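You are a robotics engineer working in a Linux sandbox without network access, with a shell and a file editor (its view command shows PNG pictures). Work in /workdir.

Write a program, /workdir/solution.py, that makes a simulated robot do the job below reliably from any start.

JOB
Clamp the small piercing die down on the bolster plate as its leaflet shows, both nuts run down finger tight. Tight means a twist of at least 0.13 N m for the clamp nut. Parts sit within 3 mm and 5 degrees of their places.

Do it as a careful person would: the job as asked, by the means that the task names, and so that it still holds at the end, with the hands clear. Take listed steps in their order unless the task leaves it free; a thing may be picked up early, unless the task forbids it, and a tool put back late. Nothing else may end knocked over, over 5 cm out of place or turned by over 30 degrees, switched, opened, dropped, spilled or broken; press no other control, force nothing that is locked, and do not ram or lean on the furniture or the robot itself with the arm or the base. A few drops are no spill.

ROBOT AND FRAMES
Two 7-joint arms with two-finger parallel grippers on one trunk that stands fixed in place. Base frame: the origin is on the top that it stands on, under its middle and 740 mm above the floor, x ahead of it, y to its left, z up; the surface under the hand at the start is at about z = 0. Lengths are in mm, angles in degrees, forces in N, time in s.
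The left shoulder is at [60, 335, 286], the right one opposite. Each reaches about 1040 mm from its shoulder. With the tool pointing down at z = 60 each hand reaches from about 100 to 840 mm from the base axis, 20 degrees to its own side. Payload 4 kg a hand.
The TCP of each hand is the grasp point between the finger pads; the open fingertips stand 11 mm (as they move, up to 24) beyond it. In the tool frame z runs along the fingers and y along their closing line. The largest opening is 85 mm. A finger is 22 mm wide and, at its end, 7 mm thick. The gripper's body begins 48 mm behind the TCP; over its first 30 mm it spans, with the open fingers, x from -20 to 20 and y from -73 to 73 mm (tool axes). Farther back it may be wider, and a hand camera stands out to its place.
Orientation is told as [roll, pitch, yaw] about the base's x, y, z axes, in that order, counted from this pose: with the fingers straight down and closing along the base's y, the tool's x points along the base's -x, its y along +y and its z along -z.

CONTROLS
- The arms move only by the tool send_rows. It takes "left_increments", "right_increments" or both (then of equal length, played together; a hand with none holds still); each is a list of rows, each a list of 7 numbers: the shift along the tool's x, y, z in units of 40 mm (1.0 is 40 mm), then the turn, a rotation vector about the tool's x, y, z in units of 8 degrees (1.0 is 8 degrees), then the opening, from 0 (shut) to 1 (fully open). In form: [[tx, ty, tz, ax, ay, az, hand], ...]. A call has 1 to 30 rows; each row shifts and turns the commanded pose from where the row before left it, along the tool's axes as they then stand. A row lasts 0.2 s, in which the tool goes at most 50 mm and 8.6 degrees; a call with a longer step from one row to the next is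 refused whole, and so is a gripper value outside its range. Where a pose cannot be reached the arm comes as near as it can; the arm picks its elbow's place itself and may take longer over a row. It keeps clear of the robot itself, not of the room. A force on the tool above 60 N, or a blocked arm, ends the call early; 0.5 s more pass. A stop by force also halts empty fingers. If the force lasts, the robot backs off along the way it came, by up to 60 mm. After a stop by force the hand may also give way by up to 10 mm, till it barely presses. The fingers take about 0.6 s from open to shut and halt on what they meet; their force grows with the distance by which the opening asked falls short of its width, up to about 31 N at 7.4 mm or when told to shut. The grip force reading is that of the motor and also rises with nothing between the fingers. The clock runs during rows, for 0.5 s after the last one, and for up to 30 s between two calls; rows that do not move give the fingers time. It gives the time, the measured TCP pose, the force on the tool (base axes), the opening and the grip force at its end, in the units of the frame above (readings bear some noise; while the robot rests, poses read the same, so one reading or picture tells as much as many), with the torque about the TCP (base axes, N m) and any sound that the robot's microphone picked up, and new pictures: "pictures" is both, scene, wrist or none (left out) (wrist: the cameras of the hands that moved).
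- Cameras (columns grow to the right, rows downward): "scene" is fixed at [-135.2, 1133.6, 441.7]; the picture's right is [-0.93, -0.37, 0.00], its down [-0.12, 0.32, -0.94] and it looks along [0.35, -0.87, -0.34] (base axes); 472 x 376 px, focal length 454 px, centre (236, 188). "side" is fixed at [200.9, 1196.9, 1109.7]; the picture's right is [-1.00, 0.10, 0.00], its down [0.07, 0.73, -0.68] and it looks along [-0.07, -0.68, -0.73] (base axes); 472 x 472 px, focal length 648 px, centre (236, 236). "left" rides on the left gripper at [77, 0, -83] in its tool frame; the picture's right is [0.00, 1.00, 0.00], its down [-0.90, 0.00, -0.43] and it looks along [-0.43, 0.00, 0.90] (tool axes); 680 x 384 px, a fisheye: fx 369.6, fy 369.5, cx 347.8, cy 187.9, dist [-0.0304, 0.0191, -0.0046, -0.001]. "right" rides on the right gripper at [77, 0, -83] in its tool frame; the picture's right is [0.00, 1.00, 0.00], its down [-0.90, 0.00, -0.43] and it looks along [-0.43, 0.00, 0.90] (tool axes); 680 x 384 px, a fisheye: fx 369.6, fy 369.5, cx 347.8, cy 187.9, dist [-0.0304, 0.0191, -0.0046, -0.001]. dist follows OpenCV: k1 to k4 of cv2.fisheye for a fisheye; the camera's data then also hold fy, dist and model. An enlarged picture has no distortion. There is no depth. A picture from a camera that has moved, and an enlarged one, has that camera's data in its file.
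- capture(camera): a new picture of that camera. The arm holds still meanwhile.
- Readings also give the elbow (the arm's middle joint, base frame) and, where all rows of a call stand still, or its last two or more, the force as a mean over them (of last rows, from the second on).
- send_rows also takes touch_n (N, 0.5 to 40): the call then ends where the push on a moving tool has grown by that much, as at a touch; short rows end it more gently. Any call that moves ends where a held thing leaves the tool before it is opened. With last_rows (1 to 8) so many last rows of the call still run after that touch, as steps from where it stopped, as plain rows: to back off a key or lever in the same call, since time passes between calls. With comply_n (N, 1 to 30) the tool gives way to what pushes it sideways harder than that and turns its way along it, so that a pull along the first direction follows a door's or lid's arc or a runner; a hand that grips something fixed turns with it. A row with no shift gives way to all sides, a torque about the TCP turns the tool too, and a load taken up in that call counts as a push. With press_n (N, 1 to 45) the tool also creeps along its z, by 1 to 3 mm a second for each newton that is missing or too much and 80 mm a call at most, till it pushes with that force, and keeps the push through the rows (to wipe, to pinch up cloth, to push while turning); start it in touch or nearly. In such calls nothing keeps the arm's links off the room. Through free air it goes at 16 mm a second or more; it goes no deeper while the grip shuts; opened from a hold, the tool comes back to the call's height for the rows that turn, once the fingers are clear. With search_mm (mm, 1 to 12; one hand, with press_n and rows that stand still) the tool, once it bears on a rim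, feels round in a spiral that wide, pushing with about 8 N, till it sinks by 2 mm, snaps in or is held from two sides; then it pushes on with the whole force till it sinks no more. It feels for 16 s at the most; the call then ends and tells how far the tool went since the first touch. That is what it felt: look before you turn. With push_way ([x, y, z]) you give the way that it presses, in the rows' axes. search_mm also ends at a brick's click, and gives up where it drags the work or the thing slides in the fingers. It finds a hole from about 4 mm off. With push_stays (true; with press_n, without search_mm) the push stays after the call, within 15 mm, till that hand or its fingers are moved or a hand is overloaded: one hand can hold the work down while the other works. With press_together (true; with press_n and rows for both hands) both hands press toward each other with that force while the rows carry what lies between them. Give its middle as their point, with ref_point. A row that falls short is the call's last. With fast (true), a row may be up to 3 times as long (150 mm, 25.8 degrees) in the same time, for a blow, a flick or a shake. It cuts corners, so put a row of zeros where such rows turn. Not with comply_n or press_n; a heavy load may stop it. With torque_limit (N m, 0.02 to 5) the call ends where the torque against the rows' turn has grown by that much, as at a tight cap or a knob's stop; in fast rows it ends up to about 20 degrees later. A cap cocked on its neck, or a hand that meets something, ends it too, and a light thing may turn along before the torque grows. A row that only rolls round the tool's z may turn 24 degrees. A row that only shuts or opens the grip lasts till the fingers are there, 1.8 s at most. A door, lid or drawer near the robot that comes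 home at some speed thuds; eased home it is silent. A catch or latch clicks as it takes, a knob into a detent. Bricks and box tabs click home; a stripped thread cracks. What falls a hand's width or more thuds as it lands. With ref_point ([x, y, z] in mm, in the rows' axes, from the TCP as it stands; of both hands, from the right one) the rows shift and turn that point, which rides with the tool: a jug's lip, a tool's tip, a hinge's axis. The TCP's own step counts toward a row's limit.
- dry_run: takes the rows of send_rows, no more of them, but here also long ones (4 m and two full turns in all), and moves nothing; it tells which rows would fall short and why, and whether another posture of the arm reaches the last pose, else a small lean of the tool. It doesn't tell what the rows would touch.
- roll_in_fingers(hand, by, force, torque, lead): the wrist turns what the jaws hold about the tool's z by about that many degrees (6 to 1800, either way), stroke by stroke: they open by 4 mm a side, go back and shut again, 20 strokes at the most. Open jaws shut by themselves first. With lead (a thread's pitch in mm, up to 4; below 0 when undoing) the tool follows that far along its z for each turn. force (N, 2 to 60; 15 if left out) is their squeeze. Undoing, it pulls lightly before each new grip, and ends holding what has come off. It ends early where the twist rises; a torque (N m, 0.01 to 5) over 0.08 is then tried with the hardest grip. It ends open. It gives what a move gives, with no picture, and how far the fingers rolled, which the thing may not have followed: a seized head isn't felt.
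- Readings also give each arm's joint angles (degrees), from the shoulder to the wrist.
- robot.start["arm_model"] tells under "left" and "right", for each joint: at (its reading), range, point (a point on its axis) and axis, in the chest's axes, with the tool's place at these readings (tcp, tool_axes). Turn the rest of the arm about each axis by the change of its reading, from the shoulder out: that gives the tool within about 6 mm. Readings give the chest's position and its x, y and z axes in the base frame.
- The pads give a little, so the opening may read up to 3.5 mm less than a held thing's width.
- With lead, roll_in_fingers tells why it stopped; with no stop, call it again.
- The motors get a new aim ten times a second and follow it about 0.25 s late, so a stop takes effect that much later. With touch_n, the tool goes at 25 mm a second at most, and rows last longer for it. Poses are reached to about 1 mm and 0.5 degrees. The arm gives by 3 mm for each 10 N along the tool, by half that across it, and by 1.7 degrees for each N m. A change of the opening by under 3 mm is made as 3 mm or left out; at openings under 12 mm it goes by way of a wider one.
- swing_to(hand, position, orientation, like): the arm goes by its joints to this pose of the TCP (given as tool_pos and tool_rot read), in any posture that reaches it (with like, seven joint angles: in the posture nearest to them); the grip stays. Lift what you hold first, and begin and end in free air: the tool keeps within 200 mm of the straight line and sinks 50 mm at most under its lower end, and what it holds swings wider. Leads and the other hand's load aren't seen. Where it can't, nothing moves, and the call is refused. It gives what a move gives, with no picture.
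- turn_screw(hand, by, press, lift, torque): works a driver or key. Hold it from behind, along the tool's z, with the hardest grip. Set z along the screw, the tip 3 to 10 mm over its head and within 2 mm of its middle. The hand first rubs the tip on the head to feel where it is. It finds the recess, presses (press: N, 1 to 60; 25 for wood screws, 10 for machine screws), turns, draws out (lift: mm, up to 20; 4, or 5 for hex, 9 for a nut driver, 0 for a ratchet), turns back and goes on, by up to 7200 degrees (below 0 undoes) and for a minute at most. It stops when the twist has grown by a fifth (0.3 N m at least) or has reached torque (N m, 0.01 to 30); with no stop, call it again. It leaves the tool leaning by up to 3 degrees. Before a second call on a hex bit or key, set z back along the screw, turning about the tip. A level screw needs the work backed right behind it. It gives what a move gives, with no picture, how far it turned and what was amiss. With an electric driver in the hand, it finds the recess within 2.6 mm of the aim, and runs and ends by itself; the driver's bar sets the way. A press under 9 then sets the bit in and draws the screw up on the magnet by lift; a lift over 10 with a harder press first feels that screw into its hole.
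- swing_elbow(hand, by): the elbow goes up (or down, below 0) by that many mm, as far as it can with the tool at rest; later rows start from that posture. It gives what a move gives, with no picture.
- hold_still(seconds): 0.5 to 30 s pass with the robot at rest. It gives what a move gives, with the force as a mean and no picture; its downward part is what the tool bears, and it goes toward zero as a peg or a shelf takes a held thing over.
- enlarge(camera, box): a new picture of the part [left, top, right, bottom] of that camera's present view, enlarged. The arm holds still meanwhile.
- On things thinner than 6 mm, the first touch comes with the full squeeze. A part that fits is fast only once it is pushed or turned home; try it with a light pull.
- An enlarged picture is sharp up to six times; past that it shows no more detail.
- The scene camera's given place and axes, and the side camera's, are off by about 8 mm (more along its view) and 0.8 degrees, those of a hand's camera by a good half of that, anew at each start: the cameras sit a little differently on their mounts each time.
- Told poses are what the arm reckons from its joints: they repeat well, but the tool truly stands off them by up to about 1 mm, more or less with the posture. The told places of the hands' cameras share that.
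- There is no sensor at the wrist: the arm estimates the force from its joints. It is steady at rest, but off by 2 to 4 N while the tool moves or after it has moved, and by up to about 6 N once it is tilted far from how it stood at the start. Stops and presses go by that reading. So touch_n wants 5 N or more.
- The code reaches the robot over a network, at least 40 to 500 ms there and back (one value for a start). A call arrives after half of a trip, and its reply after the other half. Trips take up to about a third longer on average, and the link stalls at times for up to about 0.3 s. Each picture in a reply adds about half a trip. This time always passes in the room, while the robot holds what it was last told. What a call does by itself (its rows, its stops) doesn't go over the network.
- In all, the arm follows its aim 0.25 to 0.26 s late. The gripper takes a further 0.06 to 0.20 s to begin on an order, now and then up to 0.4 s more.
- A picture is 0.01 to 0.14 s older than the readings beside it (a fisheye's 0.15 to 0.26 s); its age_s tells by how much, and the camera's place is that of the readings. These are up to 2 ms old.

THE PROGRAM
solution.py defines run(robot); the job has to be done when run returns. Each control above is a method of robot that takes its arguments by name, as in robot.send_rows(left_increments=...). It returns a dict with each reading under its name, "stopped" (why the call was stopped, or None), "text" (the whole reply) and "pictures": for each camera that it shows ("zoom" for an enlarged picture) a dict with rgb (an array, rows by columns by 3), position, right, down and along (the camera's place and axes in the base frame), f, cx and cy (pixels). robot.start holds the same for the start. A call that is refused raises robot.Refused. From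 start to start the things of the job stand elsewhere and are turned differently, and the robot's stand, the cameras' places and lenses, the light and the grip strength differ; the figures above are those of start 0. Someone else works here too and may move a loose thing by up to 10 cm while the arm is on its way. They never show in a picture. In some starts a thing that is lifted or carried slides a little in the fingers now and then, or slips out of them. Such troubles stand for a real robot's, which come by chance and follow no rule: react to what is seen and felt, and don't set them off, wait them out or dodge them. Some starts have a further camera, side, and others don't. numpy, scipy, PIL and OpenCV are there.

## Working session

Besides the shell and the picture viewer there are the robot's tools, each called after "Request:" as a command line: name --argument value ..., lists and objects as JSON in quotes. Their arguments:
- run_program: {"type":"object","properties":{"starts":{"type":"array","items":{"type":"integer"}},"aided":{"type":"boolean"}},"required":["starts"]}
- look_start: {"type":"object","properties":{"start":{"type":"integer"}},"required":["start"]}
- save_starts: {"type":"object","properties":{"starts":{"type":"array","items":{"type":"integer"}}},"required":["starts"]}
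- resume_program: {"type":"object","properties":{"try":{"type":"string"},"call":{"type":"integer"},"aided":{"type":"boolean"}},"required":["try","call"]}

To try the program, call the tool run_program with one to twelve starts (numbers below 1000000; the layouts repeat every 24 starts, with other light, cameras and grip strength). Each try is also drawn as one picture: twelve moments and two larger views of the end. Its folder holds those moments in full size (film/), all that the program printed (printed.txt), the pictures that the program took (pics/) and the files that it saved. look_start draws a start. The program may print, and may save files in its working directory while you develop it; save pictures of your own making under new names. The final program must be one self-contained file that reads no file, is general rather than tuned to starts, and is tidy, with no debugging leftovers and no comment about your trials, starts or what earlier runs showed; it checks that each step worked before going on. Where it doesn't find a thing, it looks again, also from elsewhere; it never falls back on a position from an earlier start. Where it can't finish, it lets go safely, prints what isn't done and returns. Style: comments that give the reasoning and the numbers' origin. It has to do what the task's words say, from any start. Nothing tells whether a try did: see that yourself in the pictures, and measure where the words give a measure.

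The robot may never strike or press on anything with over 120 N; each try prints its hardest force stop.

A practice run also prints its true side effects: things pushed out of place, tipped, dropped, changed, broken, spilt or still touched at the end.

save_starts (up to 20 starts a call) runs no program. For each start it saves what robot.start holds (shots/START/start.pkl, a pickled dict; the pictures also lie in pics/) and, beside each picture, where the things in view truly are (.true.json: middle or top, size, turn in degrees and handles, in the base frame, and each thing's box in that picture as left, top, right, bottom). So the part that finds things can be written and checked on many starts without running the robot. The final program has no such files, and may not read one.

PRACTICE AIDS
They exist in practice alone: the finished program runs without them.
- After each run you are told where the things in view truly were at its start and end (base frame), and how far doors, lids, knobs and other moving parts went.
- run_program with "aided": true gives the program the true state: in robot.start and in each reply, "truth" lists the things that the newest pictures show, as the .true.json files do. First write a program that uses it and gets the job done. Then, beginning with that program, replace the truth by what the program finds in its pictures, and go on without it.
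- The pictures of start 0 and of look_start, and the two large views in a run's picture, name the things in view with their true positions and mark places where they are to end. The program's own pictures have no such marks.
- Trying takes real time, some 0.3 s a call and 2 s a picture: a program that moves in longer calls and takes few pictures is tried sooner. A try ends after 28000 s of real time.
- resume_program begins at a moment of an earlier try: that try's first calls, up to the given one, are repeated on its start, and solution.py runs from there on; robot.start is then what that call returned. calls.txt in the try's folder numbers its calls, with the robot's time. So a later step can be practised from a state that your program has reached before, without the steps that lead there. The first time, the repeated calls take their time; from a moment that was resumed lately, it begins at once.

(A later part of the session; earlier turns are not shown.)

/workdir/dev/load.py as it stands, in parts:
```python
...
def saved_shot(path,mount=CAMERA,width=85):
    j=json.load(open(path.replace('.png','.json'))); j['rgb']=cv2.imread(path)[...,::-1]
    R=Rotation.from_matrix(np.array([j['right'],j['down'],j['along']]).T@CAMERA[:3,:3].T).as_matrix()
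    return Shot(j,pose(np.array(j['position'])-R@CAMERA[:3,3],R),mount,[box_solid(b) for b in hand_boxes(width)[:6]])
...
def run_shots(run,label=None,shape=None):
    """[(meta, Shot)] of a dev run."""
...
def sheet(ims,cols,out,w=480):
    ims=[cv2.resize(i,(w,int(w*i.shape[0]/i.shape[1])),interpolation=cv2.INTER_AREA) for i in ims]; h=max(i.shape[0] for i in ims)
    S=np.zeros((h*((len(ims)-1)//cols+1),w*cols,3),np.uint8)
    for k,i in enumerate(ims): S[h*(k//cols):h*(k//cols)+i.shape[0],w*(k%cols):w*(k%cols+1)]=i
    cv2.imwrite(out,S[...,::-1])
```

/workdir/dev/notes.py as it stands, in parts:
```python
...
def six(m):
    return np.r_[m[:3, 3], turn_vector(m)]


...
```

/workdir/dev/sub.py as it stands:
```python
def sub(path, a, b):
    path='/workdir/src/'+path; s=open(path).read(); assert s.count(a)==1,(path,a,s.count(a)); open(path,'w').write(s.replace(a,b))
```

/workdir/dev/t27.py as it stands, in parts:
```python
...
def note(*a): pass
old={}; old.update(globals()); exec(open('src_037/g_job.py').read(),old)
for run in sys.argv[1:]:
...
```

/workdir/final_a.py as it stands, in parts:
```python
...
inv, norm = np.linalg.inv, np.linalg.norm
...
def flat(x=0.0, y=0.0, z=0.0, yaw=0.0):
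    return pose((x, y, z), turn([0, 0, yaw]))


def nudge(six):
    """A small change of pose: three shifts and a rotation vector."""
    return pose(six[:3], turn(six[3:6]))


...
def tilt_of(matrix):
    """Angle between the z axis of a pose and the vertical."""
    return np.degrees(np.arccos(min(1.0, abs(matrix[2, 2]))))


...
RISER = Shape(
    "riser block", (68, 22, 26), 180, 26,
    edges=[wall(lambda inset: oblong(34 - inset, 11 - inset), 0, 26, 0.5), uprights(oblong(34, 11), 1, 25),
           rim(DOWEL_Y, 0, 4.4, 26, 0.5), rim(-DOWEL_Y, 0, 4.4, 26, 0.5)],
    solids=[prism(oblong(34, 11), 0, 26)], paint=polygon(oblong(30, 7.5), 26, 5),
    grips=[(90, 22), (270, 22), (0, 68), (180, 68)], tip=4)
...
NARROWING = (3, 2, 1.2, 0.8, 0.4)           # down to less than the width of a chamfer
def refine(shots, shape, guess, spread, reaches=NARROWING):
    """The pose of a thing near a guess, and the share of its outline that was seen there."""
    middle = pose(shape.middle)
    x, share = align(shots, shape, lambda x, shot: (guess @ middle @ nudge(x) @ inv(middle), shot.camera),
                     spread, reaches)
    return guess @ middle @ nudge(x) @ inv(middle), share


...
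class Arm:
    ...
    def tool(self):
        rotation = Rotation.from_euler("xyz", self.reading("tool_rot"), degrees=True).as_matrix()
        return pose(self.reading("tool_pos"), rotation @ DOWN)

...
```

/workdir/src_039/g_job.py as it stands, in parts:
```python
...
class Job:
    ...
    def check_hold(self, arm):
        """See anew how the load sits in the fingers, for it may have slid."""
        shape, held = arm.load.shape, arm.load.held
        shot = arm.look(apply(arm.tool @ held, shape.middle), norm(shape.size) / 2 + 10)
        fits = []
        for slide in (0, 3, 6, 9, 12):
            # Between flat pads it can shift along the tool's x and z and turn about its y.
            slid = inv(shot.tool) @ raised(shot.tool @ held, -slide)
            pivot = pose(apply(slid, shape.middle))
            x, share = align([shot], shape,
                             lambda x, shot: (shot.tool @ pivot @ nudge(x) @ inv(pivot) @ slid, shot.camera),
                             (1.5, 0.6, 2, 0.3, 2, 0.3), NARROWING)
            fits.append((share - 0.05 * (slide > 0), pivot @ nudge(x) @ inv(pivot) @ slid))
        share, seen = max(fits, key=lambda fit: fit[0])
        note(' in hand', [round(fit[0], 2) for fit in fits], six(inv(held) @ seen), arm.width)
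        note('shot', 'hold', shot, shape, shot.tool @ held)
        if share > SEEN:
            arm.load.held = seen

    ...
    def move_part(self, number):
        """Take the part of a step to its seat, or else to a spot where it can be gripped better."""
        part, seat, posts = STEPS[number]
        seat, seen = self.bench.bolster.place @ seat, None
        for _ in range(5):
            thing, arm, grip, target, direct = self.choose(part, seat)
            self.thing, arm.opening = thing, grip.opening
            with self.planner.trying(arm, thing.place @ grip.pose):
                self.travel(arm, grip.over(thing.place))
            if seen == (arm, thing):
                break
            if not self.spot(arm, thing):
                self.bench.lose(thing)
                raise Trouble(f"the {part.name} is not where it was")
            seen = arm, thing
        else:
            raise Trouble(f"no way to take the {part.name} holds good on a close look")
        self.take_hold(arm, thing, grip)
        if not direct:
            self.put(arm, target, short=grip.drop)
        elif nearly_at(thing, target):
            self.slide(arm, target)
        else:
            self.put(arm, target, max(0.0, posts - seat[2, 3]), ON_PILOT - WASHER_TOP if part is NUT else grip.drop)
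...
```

Request:
run_program --starts '[200,201,202,203,204,205,206,207,208,209,210,211]'

```text
start 200: the program ran to its end; ended at 1423 s after 692 calls; force stops 0; side effects: none; picture: runs/040_start200/film.png
truly, at the start (base frame, mm): piercing die middle [230.0, 476.0, 15.0], turned 59.0 degrees; riser block middle [509.0, 551.0, 13.0], turned 17.0 degrees; heel block middle [186.0, 305.0, 19.0], turned 99.0 degrees; hairpin strap middle [202.0, 96.0, 6.0], turned 96.0 degrees; clamp washer middle [356.0, -32.0, 15.0], turned -62.0 degrees; riser block middle [391.0, 544.0, 13.0], turned -38.0 degrees; heel block middle [251.0, 361.0, 19.0], turned -56.0 degrees; hairpin strap middle [129.0, -88.0, 6.0], turned -175.0 degrees; clamp washer middle [381.0, -80.0, 15.0], turned -62.0 degrees; clamp nut middle [136.0, 83.0, 9.0], turned -89.0 degrees; clamp nut middle [284.0, 5.0, 9.0], turned 45.0 degrees; clamping leaflet middle [553.0, 139.0, 133.0], turned -84.0 degrees; washer rest middle [369.0, -56.0, 6.0], turned -62.0 degrees; trial blank middle [331.0, -255.0, 40.0], turned -90.0 degrees; blank stand middle [346.0, -255.0, 20.0], turned -90.0 degrees; side gauge middle [509.0, -240.0, 4.0], turned 0.0 degrees
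truly, at the end (base frame, mm): piercing die middle [347.0, 220.0, 65.0], turned 90.0 degrees; riser block middle [346.0, 184.0, 37.0], turned -90.0 degrees; heel block middle [345.0, 81.0, 43.0], turned -171.0 degrees; hairpin strap middle [347.0, 118.0, 68.0], turned -90.0 degrees; clamp washer middle [347.0, 302.0, 77.0], turned 26.0 degrees; riser block middle [346.0, 256.0, 37.0], turned 90.0 degrees; heel block middle [346.0, 359.0, 43.0], turned 34.0 degrees; hairpin strap middle [346.0, 322.0, 68.0], turned 90.0 degrees; clamp washer middle [347.0, 138.0, 77.0], turned 26.0 degrees; clamp nut middle [346.0, 138.0, 89.0], turned 105.0 degrees; clamp nut middle [346.0, 302.0, 89.0], turned 107.0 degrees; die insert middle [226.0, -745.0, 7.0], turned 90.0 degrees; die insert middle [226.0, -315.0, 7.0], turned -90.0 degrees; trial blank middle [331.0, -255.0, 40.0], turned -90.0 degrees; stripper bar middle [361.0, -790.0, 5.0], turned 0.0 degrees; die leaflet middle [630.0, -530.0, 133.0], turned -90.0 degrees
Trying again: the fingers met something on their way to the riser block.
The die is clamped: all parts are at their places and both nuts are tight.

start 201: the program ran to its end; ended at 1471 s after 618 calls; force stops 0; side effects: none; picture: runs/040_start201/film.png
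truly, at the start (base frame, mm): piercing die middle [194.0, 385.0, 15.0], turned 105.0 degrees; riser block middle [312.0, 628.0, 13.0], turned -36.0 degrees; heel block middle [436.0, 500.0, 19.0], turned -80.0 degrees; hairpin strap middle [187.0, 171.0, 6.0], turned 105.0 degrees; clamp washer middle [423.0, -11.0, 15.0], turned -120.0 degrees; riser block middle [462.0, 226.0, 13.0], turned -7.0 degrees; heel block middle [552.0, 480.0, 19.0], turned 118.0 degrees; hairpin strap middle [116.0, -1.0, 6.0], turned -174.0 degrees; clamp washer middle [396.0, -58.0, 15.0], turned -120.0 degrees; clamp nut middle [243.0, 80.0, 9.0], turned 27.0 degrees; clamp nut middle [147.0, 76.0, 9.0], turned -140.0 degrees; washer rest middle [409.0, -34.0, 6.0], turned -120.0 degrees; clamping leaflet middle [618.0, 149.0, 133.0], turned -93.0 degrees; trial blank middle [331.0, -255.0, 40.0], turned -90.0 degrees; blank stand middle [346.0, -255.0, 20.0], turned -90.0 degrees; light switch rocker middle [735.0, 500.0, 503.0], turned to 7.0 degrees (shut -7.0, open 7.0)
truly, at the end (base frame, mm): piercing die middle [346.0, 220.0, 65.0], turned 90.0 degrees; riser block middle [346.0, 184.0, 37.0], turned 90.0 degrees; heel block middle [346.0, 360.0, 43.0], turned 100.0 degrees; hairpin strap middle [347.0, 119.0, 68.0], turned -90.0 degrees; clamp washer middle [346.0, 138.0, 77.0], turned -30.0 degrees; riser block middle [346.0, 256.0, 37.0], turned 90.0 degrees; heel block middle [346.0, 80.0, 43.0], turned -92.0 degrees; hairpin strap middle [347.0, 323.0, 68.0], turned 90.0 degrees; clamp washer middle [346.0, 302.0, 77.0], turned -30.0 degrees; clamp nut middle [346.0, 302.0, 89.0], turned 46.0 degrees; clamp nut middle [346.0, 138.0, 89.0], turned 43.0 degrees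; die insert middle [226.0, -745.0, 7.0], turned 90.0 degrees; die insert middle [226.0, -315.0, 7.0], turned -90.0 degrees; trial blank middle [331.0, -255.0, 40.0], turned -90.0 degrees; stripper bar middle [361.0, -790.0, 5.0], turned 0.0 degrees; die leaflet middle [630.0, -530.0, 133.0], turned -90.0 degrees
truly, parts that move: light switch rocker turns from -7 (shut) to 7 (open) degrees: 7 at the start, 7 to 7 on the way, 7 at the end
The die is clamped: all parts are at their places and both nuts are tight.

start 202: the program ran to its end; ended at 1275 s after 674 calls; force stops 0; side effects: none; picture: runs/040_start202/film.png
truly, at the start (base frame, mm): piercing die middle [212.0, 455.0, 15.0], turned 58.0 degrees; riser block middle [581.0, 503.0, 13.0], turned -141.0 degrees; heel block middle [194.0, 204.0, 19.0], turned -94.0 degrees; hairpin strap middle [389.0, -57.0, 6.0], turned -90.0 degrees; clamp washer middle [205.0, 6.0, 15.0], turned -117.0 degrees; riser block middle [456.0, 418.0, 13.0], turned 154.0 degrees; heel block middle [405.0, 566.0, 19.0], turned 18.0 degrees; hairpin strap middle [149.0, 106.0, 6.0], turned -13.0 degrees; clamp washer middle [181.0, -42.0, 15.0], turned -117.0 degrees; clamp nut middle [344.0, -103.0, 9.0], turned -178.0 degrees; clamp nut middle [433.0, 38.0, 9.0], turned -56.0 degrees; washer rest middle [193.0, -18.0, 6.0], turned -117.0 degrees; clamping leaflet middle [633.0, 184.0, 133.0], turned -90.0 degrees; light switch rocker middle [734.0, 500.0, 503.0], turned to 7.0 degrees (shut -7.0, open 7.0); trial blank middle [331.0, -255.0, 40.0], turned -90.0 degrees; blank stand middle [346.0, -255.0, 20.0], turned -90.0 degrees
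truly, at the end (base frame, mm): piercing die middle [346.0, 220.0, 65.0], turned 90.0 degrees; riser block middle [346.0, 184.0, 37.0], turned 91.0 degrees; heel block middle [346.0, 81.0, 43.0], turned -124.0 degrees; hairpin strap middle [346.0, 322.0, 68.0], turned 90.0 degrees; clamp washer middle [346.0, 303.0, 77.0], turned -25.0 degrees; riser block middle [346.0, 256.0, 37.0], turned -90.0 degrees; heel block middle [345.0, 360.0, 43.0], turned -162.0 degrees; hairpin strap middle [346.0, 119.0, 68.0], turned -90.0 degrees; clamp washer middle [347.0, 138.0, 77.0], turned -31.0 degrees; clamp nut middle [346.0, 138.0, 89.0], turned -130.0 degrees; clamp nut middle [346.0, 302.0, 89.0], turned -19.0 degrees; die insert middle [226.0, -745.0, 7.0], turned 90.0 degrees; die insert middle [226.0, -315.0, 7.0], turned -90.0 degrees; trial blank middle [331.0, -255.0, 40.0], turned -90.0 degrees; stripper bar middle [361.0, -790.0, 5.0], turned 0.0 degrees; die leaflet middle [630.0, -530.0, 133.0], turned -90.0 degrees
truly, parts that move: light switch rocker turns from -7 (shut) to 7 (open) degrees: 7 at the start, 7 to 7 on the way, 7 at the end
Trying again: no way to take the clamp washer holds good on a close look.
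The die is clamped: all parts are at their places and both nuts are tight.

start 203: the program ran to its end; ended at 1396 s after 713 calls; force stops 0; side effects: none; picture: runs/040_start203/film.png
truly, at the start (base frame, mm): piercing die middle [558.0, 573.0, 15.0], turned 128.0 degrees; riser block middle [234.0, 166.0, 13.0], turned 54.0 degrees; heel block middle [362.0, 512.0, 19.0], turned 134.0 degrees; hairpin strap middle [386.0, -96.0, 6.0], turned 56.0 degrees; clamp washer middle [168.0, 9.0, 15.0], turned -66.0 degrees; riser block middle [190.0, 418.0, 13.0], turned 87.0 degrees; heel block middle [214.0, 287.0, 19.0], turned 105.0 degrees; hairpin strap middle [529.0, -89.0, 6.0], turned 139.0 degrees; clamp washer middle [190.0, -41.0, 15.0], turned -66.0 degrees; clamp nut middle [227.0, 68.0, 9.0], turned 138.0 degrees; clamp nut middle [144.0, 176.0, 9.0], turned 2.0 degrees; washer rest middle [179.0, -16.0, 6.0], turned -66.0 degrees; clamping leaflet middle [600.0, 208.0, 133.0], turned -89.0 degrees; trial blank middle [331.0, -255.0, 40.0], turned -90.0 degrees; blank stand middle [346.0, -255.0, 20.0], turned -90.0 degrees; side gauge middle [509.0, -240.0, 4.0], turned 0.0 degrees
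truly, at the end (base frame, mm): piercing die middle [346.0, 220.0, 65.0], turned 90.0 degrees; riser block middle [346.0, 256.0, 37.0], turned 90.0 degrees; heel block middle [346.0, 360.0, 43.0], turned -46.0 degrees; hairpin strap middle [347.0, 322.0, 68.0], turned 90.0 degrees; clamp washer middle [346.0, 138.0, 77.0], turned 30.0 degrees; riser block middle [346.0, 185.0, 37.0], turned 90.0 degrees; heel block middle [347.0, 80.0, 43.0], turned 75.0 degrees; hairpin strap middle [346.0, 117.0, 68.0], turned -90.0 degrees; clamp washer middle [347.0, 302.0, 77.0], turned 20.0 degrees; clamp nut middle [346.0, 302.0, 89.0], turned 168.0 degrees; clamp nut middle [346.0, 138.0, 89.0], turned 46.0 degrees; die insert middle [226.0, -745.0, 7.0], turned 90.0 degrees; die insert middle [226.0, -315.0, 7.0], turned -90.0 degrees; trial blank middle [331.0, -255.0, 40.0], turned -90.0 degrees; stripper bar middle [361.0, -790.0, 5.0], turned 0.0 degrees; die leaflet middle [630.0, -530.0, 133.0], turned -90.0 degrees
Trying again: the clamp nut has slipped out of the fingers.
The die is clamped: all parts are at their places and both nuts are tight.

start 204: the program ran to its end; ended at 1392 s after 635 calls; force stops 0; side effects: none; picture: runs/040_start204/film.png
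truly, at the start (base frame, mm): piercing die middle [307.0, 494.0, 15.0], turned -107.0 degrees; riser block middle [152.0, 254.0, 13.0], turned 137.0 degrees; heel block middle [429.0, 654.0, 19.0], turned 119.0 degrees; hairpin strap middle [146.0, -2.0, 6.0], turned 89.0 degrees; clamp washer middle [293.0, -71.0, 15.0], turned -65.0 degrees; riser block middle [411.0, 547.0, 13.0], turned 124.0 degrees; heel block middle [388.0, 448.0, 19.0], turned 0.0 degrees; hairpin strap middle [235.0, 242.0, 6.0], turned -104.0 degrees; clamp washer middle [316.0, -120.0, 15.0], turned -65.0 degrees; clamp nut middle [423.0, 107.0, 9.0], turned 51.0 degrees; clamp nut middle [98.0, -45.0, 9.0], turned 177.0 degrees; clamping leaflet middle [563.0, 327.0, 133.0], turned -89.0 degrees; washer rest middle [305.0, -95.0, 6.0], turned -65.0 degrees
truly, at the end (base frame, mm): piercing die middle [346.0, 220.0, 65.0], turned 90.0 degrees; riser block middle [346.0, 184.0, 37.0], turned -90.0 degrees; heel block middle [347.0, 80.0, 43.0], turned -91.0 degrees; hairpin strap middle [346.0, 119.0, 68.0], turned -90.0 degrees; clamp washer middle [346.0, 138.0, 77.0], turned 31.0 degrees; riser block middle [346.0, 256.0, 37.0], turned -89.0 degrees; heel block middle [346.0, 360.0, 43.0], turned 180.0 degrees; hairpin strap middle [346.0, 322.0, 68.0], turned 90.0 degrees; clamp washer middle [346.0, 303.0, 77.0], turned 23.0 degrees; clamp nut middle [346.0, 138.0, 89.0], turned 106.0 degrees; clamp nut middle [346.0, 302.0, 89.0], turned -138.0 degrees; die insert middle [226.0, -745.0, 7.0], turned 90.0 degrees; die insert middle [226.0, -315.0, 7.0], turned -90.0 degrees; trial blank middle [331.0, -255.0, 40.0], turned -90.0 degrees; stripper bar middle [361.0, -790.0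, 5.0], turned 0.0 degrees; die leaflet middle [630.0, -530.0, 133.0], turned -90.0 degrees
The die is clamped: all parts are at their places and both nuts are tight.

start 205: the program ran to its end; ended at 1390 s after 703 calls; force stops 0; side effects: none; picture: runs/040_start205/film.png
truly, at the start (base frame, mm): piercing die middle [346.0, 533.0, 15.0], turned 155.0 degrees; riser block middle [223.0, 313.0, 13.0], turned -30.0 degrees; heel block middle [181.0, 387.0, 19.0], turned -154.0 degrees; hairpin strap middle [161.0, 78.0, 6.0], turned -110.0 degrees; clamp washer middle [304.0, 0.0, 15.0], turned -66.0 degrees; riser block middle [468.0, 559.0, 13.0], turned 137.0 degrees; heel block middle [398.0, 432.0, 19.0], turned -43.0 degrees; hairpin strap middle [482.0, -44.0, 6.0], turned -173.0 degrees; clamp washer middle [326.0, -50.0, 15.0], turned -66.0 degrees; clamp nut middle [196.0, 168.0, 9.0], turned -95.0 degrees; clamp nut middle [238.0, 149.0, 9.0], turned -58.0 degrees; washer rest middle [315.0, -25.0, 6.0], turned -66.0 degrees; clamping leaflet middle [586.0, 241.0, 133.0], turned -92.0 degrees; trial blank middle [331.0, -255.0, 40.0], turned -90.0 degrees; blank stand middle [346.0, -255.0, 20.0], turned -90.0 degrees; die insert middle [226.0, -235.0, 7.0], turned 90.0 degrees
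truly, at the end (base frame, mm): piercing die middle [347.0, 220.0, 65.0], turned 90.0 degrees; riser block middle [346.0, 256.0, 37.0], turned 90.0 degrees; heel block middle [346.0, 81.0, 43.0], turned 176.0 degrees; hairpin strap middle [346.0, 119.0, 68.0], turned -90.0 degrees; clamp washer middle [346.0, 138.0, 77.0], turned 21.0 degrees; riser block middle [346.0, 184.0, 37.0], turned -90.0 degrees; heel block middle [346.0, 360.0, 43.0], turned 137.0 degrees; hairpin strap middle [346.0, 322.0, 68.0], turned 90.0 degrees; clamp washer middle [346.0, 302.0, 77.0], turned 21.0 degrees; clamp nut middle [346.0, 138.0, 89.0], turned 47.0 degrees; clamp nut middle [346.0, 302.0, 89.0], turned -133.0 degrees; die insert middle [226.0, -745.0, 7.0], turned 90.0 degrees; die insert middle [226.0, -315.0, 7.0], turned -90.0 degrees; trial blank middle [331.0, -255.0, 40.0], turned -90.0 degrees; stripper bar middle [361.0, -790.0, 5.0], turned 0.0 degrees; die leaflet middle [630.0, -530.0, 133.0], turned -90.0 degrees
truly, parts that move: door lever turns from 0 (shut) to 40 (open) degrees: -0 at the start, -0 to -0 on the way, -0 at the end
Trying again: the fingers shut to 0 mm at the riser block.
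The die is clamped: all parts are at their places and both nuts are tight.

start 206: the program ran to its end; ended at 1280 s after 602 calls; force stops 0; side effects: none; picture: runs/040_start206/film.png
truly, at the start (base frame, mm): piercing die middle [72.0, 200.0, 15.0], turned 138.0 degrees; riser block middle [286.0, 352.0, 13.0], turned 89.0 degrees; heel block middle [262.0, 445.0, 19.0], turned -104.0 degrees; hairpin strap middle [381.0, -18.0, 6.0], turned -1.0 degrees; clamp washer middle [282.0, -117.0, 15.0], turned -61.0 degrees; riser block middle [267.0, 601.0, 13.0], turned 127.0 degrees; heel block middle [160.0, 342.0, 19.0], turned 17.0 degrees; hairpin strap middle [374.0, -167.0, 6.0], turned 93.0 degrees; clamp washer middle [308.0, -164.0, 15.0], turned -61.0 degrees; clamp nut middle [178.0, -23.0, 9.0], turned -5.0 degrees; clamp nut middle [145.0, 69.0, 9.0], turned -87.0 degrees; clamping leaflet middle [550.0, 192.0, 133.0], turned -91.0 degrees; washer rest middle [295.0, -140.0, 6.0], turned -61.0 degrees; light switch rocker middle [685.0, 450.0, 503.0], turned to 7.0 degrees (shut -7.0, open 7.0); trial blank middle [281.0, -305.0, 40.0], turned -90.0 degrees; blank stand middle [296.0, -305.0, 20.0], turned -90.0 degrees
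truly, at the end (base frame, mm): piercing die middle [296.0, 170.0, 65.0], turned -90.0 degrees; riser block middle [296.0, 134.0, 37.0], turned 90.0 degrees; heel block middle [296.0, 310.0, 43.0], turned -105.0 degrees; hairpin strap middle [296.0, 272.0, 68.0], turned 90.0 degrees; clamp washer middle [296.0, 252.0, 77.0], turned 28.0 degrees; riser block middle [296.0, 206.0, 37.0], turned -90.0 degrees; heel block middle [296.0, 30.0, 43.0], turned 137.0 degrees; hairpin strap middle [296.0, 69.0, 68.0], turned -90.0 degrees; clamp washer middle [296.0, 88.0, 77.0], turned 30.0 degrees; clamp nut middle [296.0, 88.0, 89.0], turned 161.0 degrees; clamp nut middle [296.0, 252.0, 89.0], turned 106.0 degrees; trial blank middle [281.0, -305.0, 40.0], turned -90.0 degrees; die leaflet middle [580.0, -580.0, 133.0], turned -90.0 degrees; blank stand middle [296.0, -305.0, 20.0], turned -90.0 degrees; die insert middle [176.0, -365.0, 7.0], turned -90.0 degrees; stripper bar middle [394.0, -320.0, 5.0], turned 0.0 degrees
truly, parts that move: light switch rocker turns from -7 (shut) to 7 (open) degrees: 7 at the start, 7 to 7 on the way, 7 at the end
The die is clamped: all parts are at their places and both nuts are tight.

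start 207: the program ran to its end; ended at 1238 s after 604 calls; force stops 0; side effects: none; picture: runs/040_start207/film.png
truly, at the start (base frame, mm): piercing die middle [159.0, 437.0, 15.0], turned 85.0 degrees; riser block middle [244.0, 355.0, 13.0], turned -163.0 degrees; heel block middle [413.0, 450.0, 19.0], turned -96.0 degrees; hairpin strap middle [369.0, -71.0, 6.0], turned 77.0 degrees; clamp washer middle [188.0, 40.0, 15.0], turned -124.0 degrees; riser block middle [450.0, 240.0, 13.0], turned 6.0 degrees; heel block middle [454.0, 352.0, 19.0], turned -63.0 degrees; hairpin strap middle [505.0, -45.0, 6.0], turned -151.0 degrees; clamp washer middle [158.0, -4.0, 15.0], turned -124.0 degrees; clamp nut middle [297.0, -63.0, 9.0], turned 160.0 degrees; clamp nut middle [173.0, 213.0, 9.0], turned -137.0 degrees; washer rest middle [173.0, 18.0, 6.0], turned -124.0 degrees; clamping leaflet middle [626.0, 233.0, 133.0], turned -90.0 degrees; trial blank middle [331.0, -255.0, 40.0], turned -90.0 degrees; blank stand middle [346.0, -255.0, 20.0], turned -90.0 degrees; light switch rocker middle [734.0, 500.0, 503.0], turned to 7.0 degrees (shut -7.0, open 7.0)
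truly, at the end (base frame, mm): piercing die middle [346.0, 220.0, 65.0], turned 90.0 degrees; riser block middle [346.0, 184.0, 37.0], turned -90.0 degrees; heel block middle [346.0, 80.0, 43.0], turned 54.0 degrees; hairpin strap middle [346.0, 321.0, 68.0], turned 90.0 degrees; clamp washer middle [346.0, 137.0, 77.0], turned -30.0 degrees; riser block middle [346.0, 256.0, 37.0], turned 90.0 degrees; heel block middle [346.0, 360.0, 43.0], turned 117.0 degrees; hairpin strap middle [346.0, 117.0, 68.0], turned -90.0 degrees; clamp washer middle [347.0, 302.0, 77.0], turned -36.0 degrees; clamp nut middle [346.0, 302.0, 89.0], turned -135.0 degrees; clamp nut middle [346.0, 138.0, 89.0], turned -75.0 degrees; die insert middle [226.0, -745.0, 7.0], turned 90.0 degrees; die insert middle [226.0, -315.0, 7.0], turned -90.0 degrees; trial blank middle [331.0, -255.0, 40.0], turned -90.0 degrees; stripper bar middle [361.0, -790.0, 5.0], turned 0.0 degrees; die leaflet middle [630.0, -530.0, 133.0], turned -90.0 degrees
truly, parts that move: light switch rocker turns from -7 (shut) to 7 (open) degrees: 7 at the start, 7 to 7 on the way, 7 at the end
The die is clamped: all parts are at their places and both nuts are tight.

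start 208: the program ran to its end; ended at 1548 s after 692 calls; force stops 0; side effects: none; picture: runs/040_start208/film.png
truly, at the start (base frame, mm): piercing die middle [80.0, 210.0, 15.0], turned 140.0 degrees; riser block middle [336.0, 514.0, 13.0], turned -29.0 degrees; heel block middle [395.0, 105.0, 19.0], turned -125.0 degrees; hairpin strap middle [349.0, -113.0, 6.0], turned -79.0 degrees; clamp washer middle [243.0, -117.0, 15.0], turned -83.0 degrees; riser block middle [176.0, 393.0, 13.0], turned -158.0 degrees; heel block middle [319.0, 381.0, 19.0], turned 137.0 degrees; hairpin strap middle [152.0, 55.0, 6.0], turned -13.0 degrees; clamp washer middle [250.0, -170.0, 15.0], turned -83.0 degrees; clamp nut middle [212.0, 219.0, 9.0], turned 53.0 degrees; clamp nut middle [170.0, -90.0, 9.0], turned -138.0 degrees; washer rest middle [247.0, -144.0, 6.0], turned -83.0 degrees; trial blank middle [281.0, -305.0, 40.0], turned -90.0 degrees; clamping leaflet middle [570.0, 204.0, 133.0], turned -86.0 degrees; blank stand middle [296.0, -305.0, 20.0], turned -90.0 degrees; side gauge middle [459.0, -290.0, 4.0], turned 0.0 degrees
truly, at the end (base frame, mm): piercing die middle [296.0, 169.0, 65.0], turned -90.0 degrees; riser block middle [296.0, 206.0, 37.0], turned -90.0 degrees; heel block middle [296.0, 309.0, 43.0], turned 145.0 degrees; hairpin strap middle [296.0, 68.0, 68.0], turned -90.0 degrees; clamp washer middle [296.0, 88.0, 77.0], turned 12.0 degrees; riser block middle [296.0, 134.0, 37.0], turned 90.0 degrees; heel block middle [296.0, 29.0, 43.0], turned -39.0 degrees; hairpin strap middle [296.0, 272.0, 68.0], turned 90.0 degrees; clamp washer middle [296.0, 252.0, 77.0], turned 6.0 degrees; clamp nut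 middle [296.0, 88.0, 89.0], turned 97.0 degrees; clamp nut middle [296.0, 252.0, 89.0], turned 134.0 degrees; trial blank middle [281.0, -305.0, 40.0], turned -90.0 degrees; die leaflet middle [580.0, -580.0, 133.0], turned -90.0 degrees; blank stand middle [296.0, -305.0, 20.0], turned -90.0 degrees; die insert middle [176.0, -365.0, 7.0], turned -90.0 degrees; stripper bar middle [394.0, -320.0, 5.0], turned 0.0 degrees
Trying again: the riser block has slipped out of the fingers.
Trying again: the hairpin strap is 2.4 mm and 0 degrees off.
The die is clamped: all parts are at their places and both nuts are tight.

start 209: the program ran to its end; ended at 1241 s after 628 calls; force stops 0; side effects: none; picture: runs/040_start209/film.png
truly, at the start (base frame, mm): piercing die middle [215.0, 281.0, 15.0], turned 107.0 degrees; riser block middle [282.0, 450.0, 13.0], turned -61.0 degrees; heel block middle [185.0, 395.0, 19.0], turned -34.0 degrees; hairpin strap middle [369.0, -32.0, 6.0], turned -83.0 degrees; clamp washer middle [218.0, 69.0, 15.0], turned -118.0 degrees; riser block middle [380.0, 568.0, 13.0], turned 8.0 degrees; heel block middle [532.0, 485.0, 19.0], turned -158.0 degrees; hairpin strap middle [451.0, 46.0, 6.0], turned -88.0 degrees; clamp washer middle [193.0, 21.0, 15.0], turned -118.0 degrees; clamp nut middle [442.0, 228.0, 9.0], turned -122.0 degrees; clamp nut middle [189.0, -105.0, 9.0], turned -7.0 degrees; clamping leaflet middle [595.0, 192.0, 133.0], turned -92.0 degrees; washer rest middle [205.0, 45.0, 6.0], turned -118.0 degrees; trial blank middle [331.0, -255.0, 40.0], turned -90.0 degrees; blank stand middle [346.0, -255.0, 20.0], turned -90.0 degrees
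truly, at the end (base frame, mm): piercing die middle [346.0, 221.0, 65.0], turned 90.0 degrees; riser block middle [346.0, 184.0, 37.0], turned -90.0 degrees; heel block middle [346.0, 80.0, 43.0], turned -124.0 degrees; hairpin strap middle [346.0, 322.0, 68.0], turned 90.0 degrees; clamp washer middle [347.0, 138.0, 77.0], turned -30.0 degrees; riser block middle [346.0, 256.0, 37.0], turned 90.0 degrees; heel block middle [346.0, 360.0, 43.0], turned 23.0 degrees; hairpin strap middle [347.0, 118.0, 68.0], turned -90.0 degrees; clamp washer middle [347.0, 302.0, 77.0], turned -27.0 degrees; clamp nut middle [346.0, 302.0, 89.0], turned -75.0 degrees; clamp nut middle [346.0, 138.0, 89.0], turned 46.0 degrees; die insert middle [226.0, -745.0, 7.0], turned 90.0 degrees; die insert middle [226.0, -315.0, 7.0], turned -90.0 degrees; trial blank middle [331.0, -255.0, 40.0], turned -90.0 degrees; stripper bar middle [361.0, -790.0, 5.0], turned 0.0 degrees; die leaflet middle [630.0, -530.0, 133.0], turned -90.0 degrees
The die is clamped: all parts are at their places and both nuts are tight.

start 210: the program ran to its end; ended at 1556 s after 715 calls; force stops 0; side effects: none; picture: runs/040_start210/film.png
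truly, at the start (base frame, mm): piercing die middle [131.0, 75.0, 15.0], turned -43.0 degrees; riser block middle [234.0, 461.0, 13.0], turned -5.0 degrees; heel block middle [394.0, 238.0, 19.0], turned 139.0 degrees; hairpin strap middle [562.0, -102.0, 6.0], turned -166.0 degrees; clamp washer middle [268.0, -62.0, 15.0], turned -109.0 degrees; riser block middle [437.0, 586.0, 13.0], turned 103.0 degrees; heel block middle [343.0, 434.0, 19.0], turned -46.0 degrees; hairpin strap middle [140.0, -109.0, 6.0], turned -124.0 degrees; clamp washer middle [250.0, -113.0, 15.0], turned -109.0 degrees; clamp nut middle [390.0, 103.0, 9.0], turned 37.0 degrees; clamp nut middle [224.0, 78.0, 9.0], turned 73.0 degrees; light switch rocker middle [684.0, 450.0, 503.0], turned to 7.0 degrees (shut -7.0, open 7.0); washer rest middle [259.0, -88.0, 6.0], turned -109.0 degrees; clamping leaflet middle [549.0, 222.0, 133.0], turned -91.0 degrees; trial blank middle [281.0, -305.0, 40.0], turned -90.0 degrees; blank stand middle [296.0, -305.0, 20.0], turned -90.0 degrees
truly, at the end (base frame, mm): piercing die middle [296.0, 171.0, 65.0], turned -90.0 degrees; riser block middle [296.0, 134.0, 37.0], turned -90.0 degrees; heel block middle [296.0, 310.0, 43.0], turned 49.0 degrees; hairpin strap middle [297.0, 68.0, 68.0], turned -90.0 degrees; clamp washer middle [296.0, 88.0, 77.0], turned -14.0 degrees; riser block middle [296.0, 206.0, 37.0], turned -90.0 degrees; heel block middle [296.0, 30.0, 43.0], turned 104.0 degrees; hairpin strap middle [296.0, 272.0, 68.0], turned 90.0 degrees; clamp washer middle [296.0, 253.0, 77.0], turned -82.0 degrees; clamp nut middle [296.0, 252.0, 89.0], turned -45.0 degrees; clamp nut middle [296.0, 88.0, 89.0], turned -79.0 degrees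; trial blank middle [281.0, -305.0, 40.0], turned -90.0 degrees; die leaflet middle [580.0, -580.0, 133.0], turned -90.0 degrees; blank stand middle [296.0, -305.0, 20.0], turned -90.0 degrees; die insert middle [176.0, -365.0, 7.0], turned -90.0 degrees; stripper bar middle [394.0, -320.0, 5.0], turned 0.0 degrees
truly, parts that move: light switch rocker turns from -7 (shut) to 7 (open) degrees: 7 at the start, 7 to 7 on the way, 7 at the end
Trying again: the clamp nut has slipped out of the fingers.
The die is clamped: all parts are at their places and both nuts are tight.

start 211: the program ran to its end; ended at 1398 s after 742 calls; force stops 0; side effects: none; picture: runs/040_start211/film.png
truly, at the start (base frame, mm): piercing die middle [179.0, 355.0, 15.0], turned 120.0 degrees; riser block middle [413.0, 536.0, 13.0], turned 72.0 degrees; heel block middle [247.0, 547.0, 19.0], turned -19.0 degrees; hairpin strap middle [165.0, 62.0, 6.0], turned -41.0 degrees; clamp washer middle [335.0, -2.0, 15.0], turned -57.0 degrees; riser block middle [93.0, 479.0, 13.0], turned -89.0 degrees; heel block middle [458.0, 259.0, 19.0], turned -81.0 degrees; hairpin strap middle [448.0, 3.0, 6.0], turned -88.0 degrees; clamp washer middle [365.0, -47.0, 15.0], turned -57.0 degrees; clamp nut middle [468.0, 211.0, 9.0], turned -91.0 degrees; clamp nut middle [527.0, -124.0, 9.0], turned -113.0 degrees; clamping leaflet middle [617.0, 160.0, 133.0], turned -87.0 degrees; washer rest middle [350.0, -25.0, 6.0], turned -57.0 degrees; trial blank middle [331.0, -255.0, 40.0], turned -90.0 degrees; side gauge middle [509.0, -240.0, 4.0], turned 0.0 degrees; blank stand middle [346.0, -255.0, 20.0], turned -90.0 degrees
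truly, at the end (base frame, mm): piercing die middle [345.0, 219.0, 65.0], turned 90.0 degrees; riser block middle [346.0, 256.0, 37.0], turned 90.0 degrees; heel block middle [346.0, 80.0, 43.0], turned 101.0 degrees; hairpin strap middle [346.0, 119.0, 68.0], turned -90.0 degrees; clamp washer middle [346.0, 138.0, 77.0], turned 35.0 degrees; riser block middle [346.0, 184.0, 37.0], turned 90.0 degrees; heel block middle [346.0, 360.0, 43.0], turned 100.0 degrees; hairpin strap middle [346.0, 322.0, 68.0], turned 90.0 degrees; clamp washer middle [346.0, 303.0, 77.0], turned 34.0 degrees; clamp nut middle [346.0, 302.0, 89.0], turned -15.0 degrees; clamp nut middle [346.0, 138.0, 89.0], turned -73.0 degrees; die insert middle [226.0, -745.0, 7.0], turned 90.0 degrees; die insert middle [226.0, -315.0, 7.0], turned -90.0 degrees; trial blank middle [331.0, -255.0, 40.0], turned -90.0 degrees; stripper bar middle [361.0, -790.0, 5.0], turned 0.0 degrees; die leaflet middle [630.0, -530.0, 133.0], turned -90.0 degrees
Trying again: the riser block stops 17 mm above its place.
Trying again: the riser block has slipped out of the fingers.
The die is clamped: all parts are at their places and both nuts are tight.
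```

```bash
cd /workdir; head -3 runs/040_start202/calls.txt | cut -c1-200; python3 - <<'EOF'
import glob,json,numpy as np
F=sorted(glob.glob('/workdir/runs/040_start202/pics/*zoom.json'))
out=[]
for f in F:
    j=json.load(open(f)); p=np.array(j['position']); a=np.array(j['along']); hit=p+a*(15-p[2])/a[2]
    if np.hypot(hit[0]-193,hit[1]+18)<70: out.append(f"{f.split('/')[-1][:3]} cam {p.round().astype(int)} at {hit[:2].round().astype(int)}")
print('\n'.join(out))
EOF
```

```text
1 8.1 s swing_to
2 15.4 s swing_to
3 20.1 s swing_to
446 cam [243 -60 225] at [193  26]
448 cam [ 218 -108  225] at [168 -21]
450 cam [244 -60 225] at [193  27]
452 cam [ 218 -110  225] at [168 -23]
454 cam [244 -60 226] at [193  26]
458 cam [236 -64 242] at [192  35]
488 cam [243 -61 225] at [193  26]
502 cam [242 -61 114] at [219 -20]
525 cam [234 -98 225] at [164 -26]
540 cam [233 -96 114] at [200 -63]
```

```bash
cd /workdir && cat > dev/t32.py <<'EOF'
exec(open('dev/load.py').read())
def listing(run,n):
    F=sorted(glob.glob(f'runs/{run}/pics/*zoom.json'))[14:n]
    for f in F:
        j=json.load(open(f)); p=np.array(j['position']); a=np.array(j['along']); hit=p+a*(20-p[2])/a[2]
        print(f"{f.split('/')[-1][:3]}:{p[2]:.0f}@{hit[0]:.0f},{hit[1]:.0f}",end='  ')
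    print()
listing('040_start200',40); listing('040_start211',52)
EOF
python3 dev/t32.py; grep -v -E 's (swing_to|send_rows|enlarge|dry_run|roll_in_fingers)$' runs/040_start200/calls.txt | head -5 | cut -c1-160
```

```text
105:242@208,456  110:262@243,439  115:228@408,529  130:104@361,566  142:180@344,256  143:180@344,256  153:220@345,273  154:220@345,273  159:228@488,544  172:242@482,539  175:389@356,444  180:389@140,474  185:389@184,257  192:228@487,483  207:106@544,499  217:182@345,186  218:182@345,186  227:221@344,202  228:221@344,202  236:229@200,426  251:107@245,502  257:183@344,199  258:183@344,199  268:214@345,174  269:214@345,175  276:211@164,384  
107:229@405,513  122:105@424,570  129:181@344,257  130:181@344,257  140:222@345,237  141:222@345,237  148:179@-57,478  163:56@159,479  171:130@279,185  172:130@279,185  178:98@339,184  181:132@277,183  182:132@277,183  189:97@339,184  192:131@279,184  193:131@278,184  199:97@344,185  208:72@399,501  215:64@415,501  225:242@334,487  230:228@359,478  245:105@359,537  252:242@332,444  257:263@387,390  261:150@297,242  276:27@428,515  285:149@461,450  305:228@459,458  320:106@459,517  329:181@345,184  330:181@345,184  340:222@345,202  341:222@345,202  347:203@77,297  362:79@212,374  368:155@287,221  369:155@287,221  378:186@247,220  
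```

```bash
cd /workdir && python3 - <<'EOF'
exec(open('dev/load.py').read())
ims=[]
for run,ns in (('040_start200',['159','172','180','192']),('040_start211',['163','171','178','189','199','208','215','225'])):
    for n in ns:
        im=cv2.imread(f'runs/{run}/pics/{n}_zoom.png')[...,::-1].copy(); im=cv2.resize(im,(400,int(400*im.shape[0]/im.shape[1])))[:400]
        im=np.clip(255*(im/255.)**0.7,0,255).astype(np.uint8); cv2.putText(im,run[-3:]+' '+n,(5,20),0,.7,(255,255,0),2); ims.append(im)
sheet(ims,4,'/tmp/r.png',400)
EOF
```

```text
(no output)
```

View /tmp/r.png

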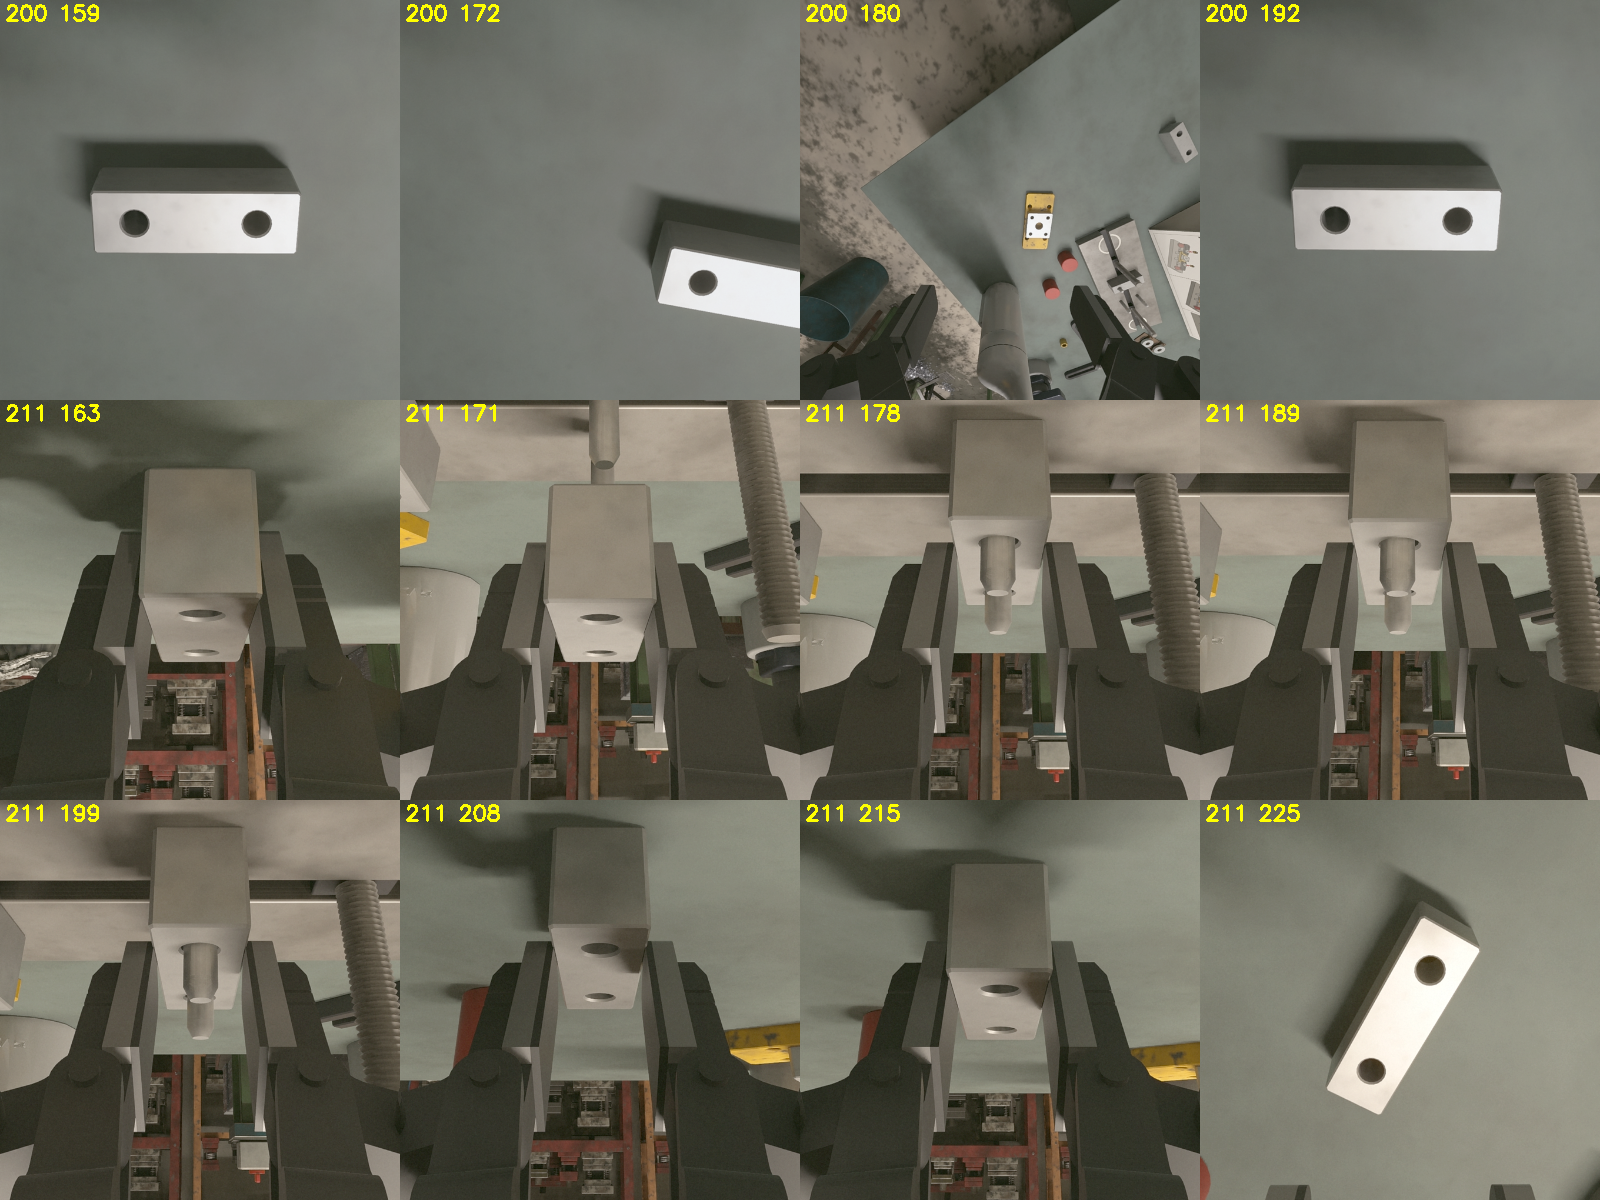

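```bash
cd /workdir && cat > dev/t33.py <<'EOF'
exec(open('dev/load.py').read())
d='runs/040_start211/pics/'
S={n:saved_shot(d+n+'_zoom.png',width=22) for n in ('163','171','178','181','189','199','208','215')}
s=S['171']; print('tool',s.tool[:3,3],tilt_of(s.tool))
best=max((refine([s],RISER,flat(346+x,184,z,0),(3,3,3,1,1,1),(6,4)+NARROWING) for z in range(66,90,4) for x in (-6,0,6)),key=lambda f:f[1])
held=inv(s.tool)@best[0]; print(best[1],six(best[0]))
for n,s in S.items():
    g=s.tool@held
    f=max((refine([s],RISER,g@flat(x,0,-z),(3,1,3,.5,3,.5),(4,)+NARROWING) for z in range(0,25,4) for x in (-12,-8,-4,0,4,8,12)),key=lambda f:f[1])
    print(n,round(f[1],2),'shift in part frame',six(inv(g)@f[0]),'place',f[0][:3,3],'tool',s.tool[:3,3])
EOF
python3 dev/t33.py
```

```text
tool [365.46 185.91 106.36] 35.481868532437694
0.9702602230483272 [344.24 185.54  78.74   0.     0.68   0.55]
163 0.95 shift in part frame [ 0.08 -0.01  0.04  0.02  0.01  0.01] place [ 90.82 478.22   3.9 ] tool [111.8 478.6  31.6]
171 0.97 shift in part frame [-0.26 -0.01 -0.05 -0.01  0.06  0.03] place [343.98 185.53  78.7 ] tool [365.46 185.91 106.36]
178 0.81 shift in part frame [ -0.61   0.05 -17.66  -0.04   0.24  -0.12] place [343.97 183.75  28.24] tool [365.65 183.96  73.67]
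181 0.97 shift in part frame [ -0.14   0.04 -17.1    0.03   0.26  -0.06] place [344.64 183.78  63.17] tool [366.04 184.26 107.96]
189 0.82 shift in part frame [ -0.18   0.01 -17.26  -0.03  -0.18  -0.03] place [344.06 183.89  28.19] tool [365.53 184.07  73.12]
199 0.84 shift in part frame [ -2.7    0.04 -16.42  -0.02   0.36  -0.05] place [344.   184.43  27.96] tool [367.69 184.63  72.18]
208 0.95 shift in part frame [ -2.4    0.02 -16.39  -0.04   0.1   -0.06] place [357.08 500.41   3.93] tool [380.62 500.86  48.05]
215 0.97 shift in part frame [-3.19 -0.1  -6.87 -0.05  0.16  0.28] place [356.78 500.92   4.05] tool [380.85 501.21  38.8 ]
```

```bash
cd /workdir && python3 - <<'EOF'
exec(open('dev/sub.py').read())
sub('g_job.py','''        for slide in (0, 3, 6, 9, 12):
''','''        for slide in np.arange(0, max(13, shape.height), 3):       # as far as the pads can keep hold of it
''')
sub('g_job.py','''        seat, seen = self.bench.bolster.place @ seat, None
        for _ in range(5):
''','''        seat, seen_by = self.bench.bolster.place @ seat, {}
        # A close look may change the plan; the arm that takes a thing must be the last to have seen it.
        for _ in range(6):
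''')
sub('g_job.py','''            if seen == (arm, thing):
''','''            if seen_by.get(thing) is arm:
''')
sub('g_job.py','''            seen = arm, thing
''','''            seen_by[thing] = arm
''')
EOF
cat > dev/t34.py <<'EOF'
# check_hold with the wider slide search, on saved pictures
exec(open('dev/load.py').read())
import types
def note(*a): pass
def hold(shot,shape,held):
    arm=types.SimpleNamespace(load=types.SimpleNamespace(shape=shape,held=held),tool=shot.tool,look=lambda *a:shot,width=0)
    Job.check_hold(None,arm); return six(inv(held)@arm.load.held)
d='runs/040_start211/pics/'; s=saved_shot(d+'171_zoom.png',width=22)
held=inv(s.tool)@nudge(np.array([344.24,185.54,78.74,0,.68,.55]))
for n in ('171','178','181','189'): print(n,hold(saved_shot(d+n+'_zoom.png',width=22),RISER,held))
big=[];N=0
for run in ('039_start98','039_start113','039_start100','039_start115','038_start13','038_start22','039_start110'):
    for m,s in run_shots(run,('hold',)):
        x=hold(s,m['shape'],inv(s.tool)@m['place']); N+=1
        if norm(x[:3])>1.5: big.append((run[4:],m['shape'].name,x[:3].round(1).tolist()))
print(N,big)
EOF
timeout 560 python3 dev/t34.py; grep -h 'in hand' runs/039_start{98,113,100,115,110}/notes.txt runs/038_start{13,22}/notes.txt | python3 -c "
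import sys,re,numpy as np
print([x[:3] for x in (list(map(float,re.findall(r'\[(.*?)\]',l)[1].split())) for l in sys.stdin) if np.linalg.norm(x[:3])>1.5])"
```

```text
171 [-0.08 -0.01 -0.   -0.    0.04  0.02]
178 [ -0.5    0.04 -17.61  -0.02   0.23  -0.09]
181 [ -0.53   0.05 -17.23   0.01   0.3   -0.05]
189 [ -0.32   0.02 -17.35  -0.02  -0.21  -0.04]
73 [('start98', 'riser block', [0.0, 0.0, -2.3]), ('start98', 'piercing die', [0.4, 0.0, -6.3]), ('start98', 'heel block', [0.2, 0.1, -1.9]), ('start115', 'riser block', [-0.4, -0.1, -1.8]), ('start13', 'hairpin strap', [-0.1, 0.0, -4.4]), ('start110', 'heel block', [-0.1, -0.1, -3.8])]
[[0.02, 0.02, -2.29], [0.44, 0.01, -6.33], [0.21, 0.12, -1.86], [-0.39, -0.09, -1.8], [-0.15, -0.11, -3.86], [-0.07, 0.05, -4.39], [-0.04, -0.04, -3.12]]
```

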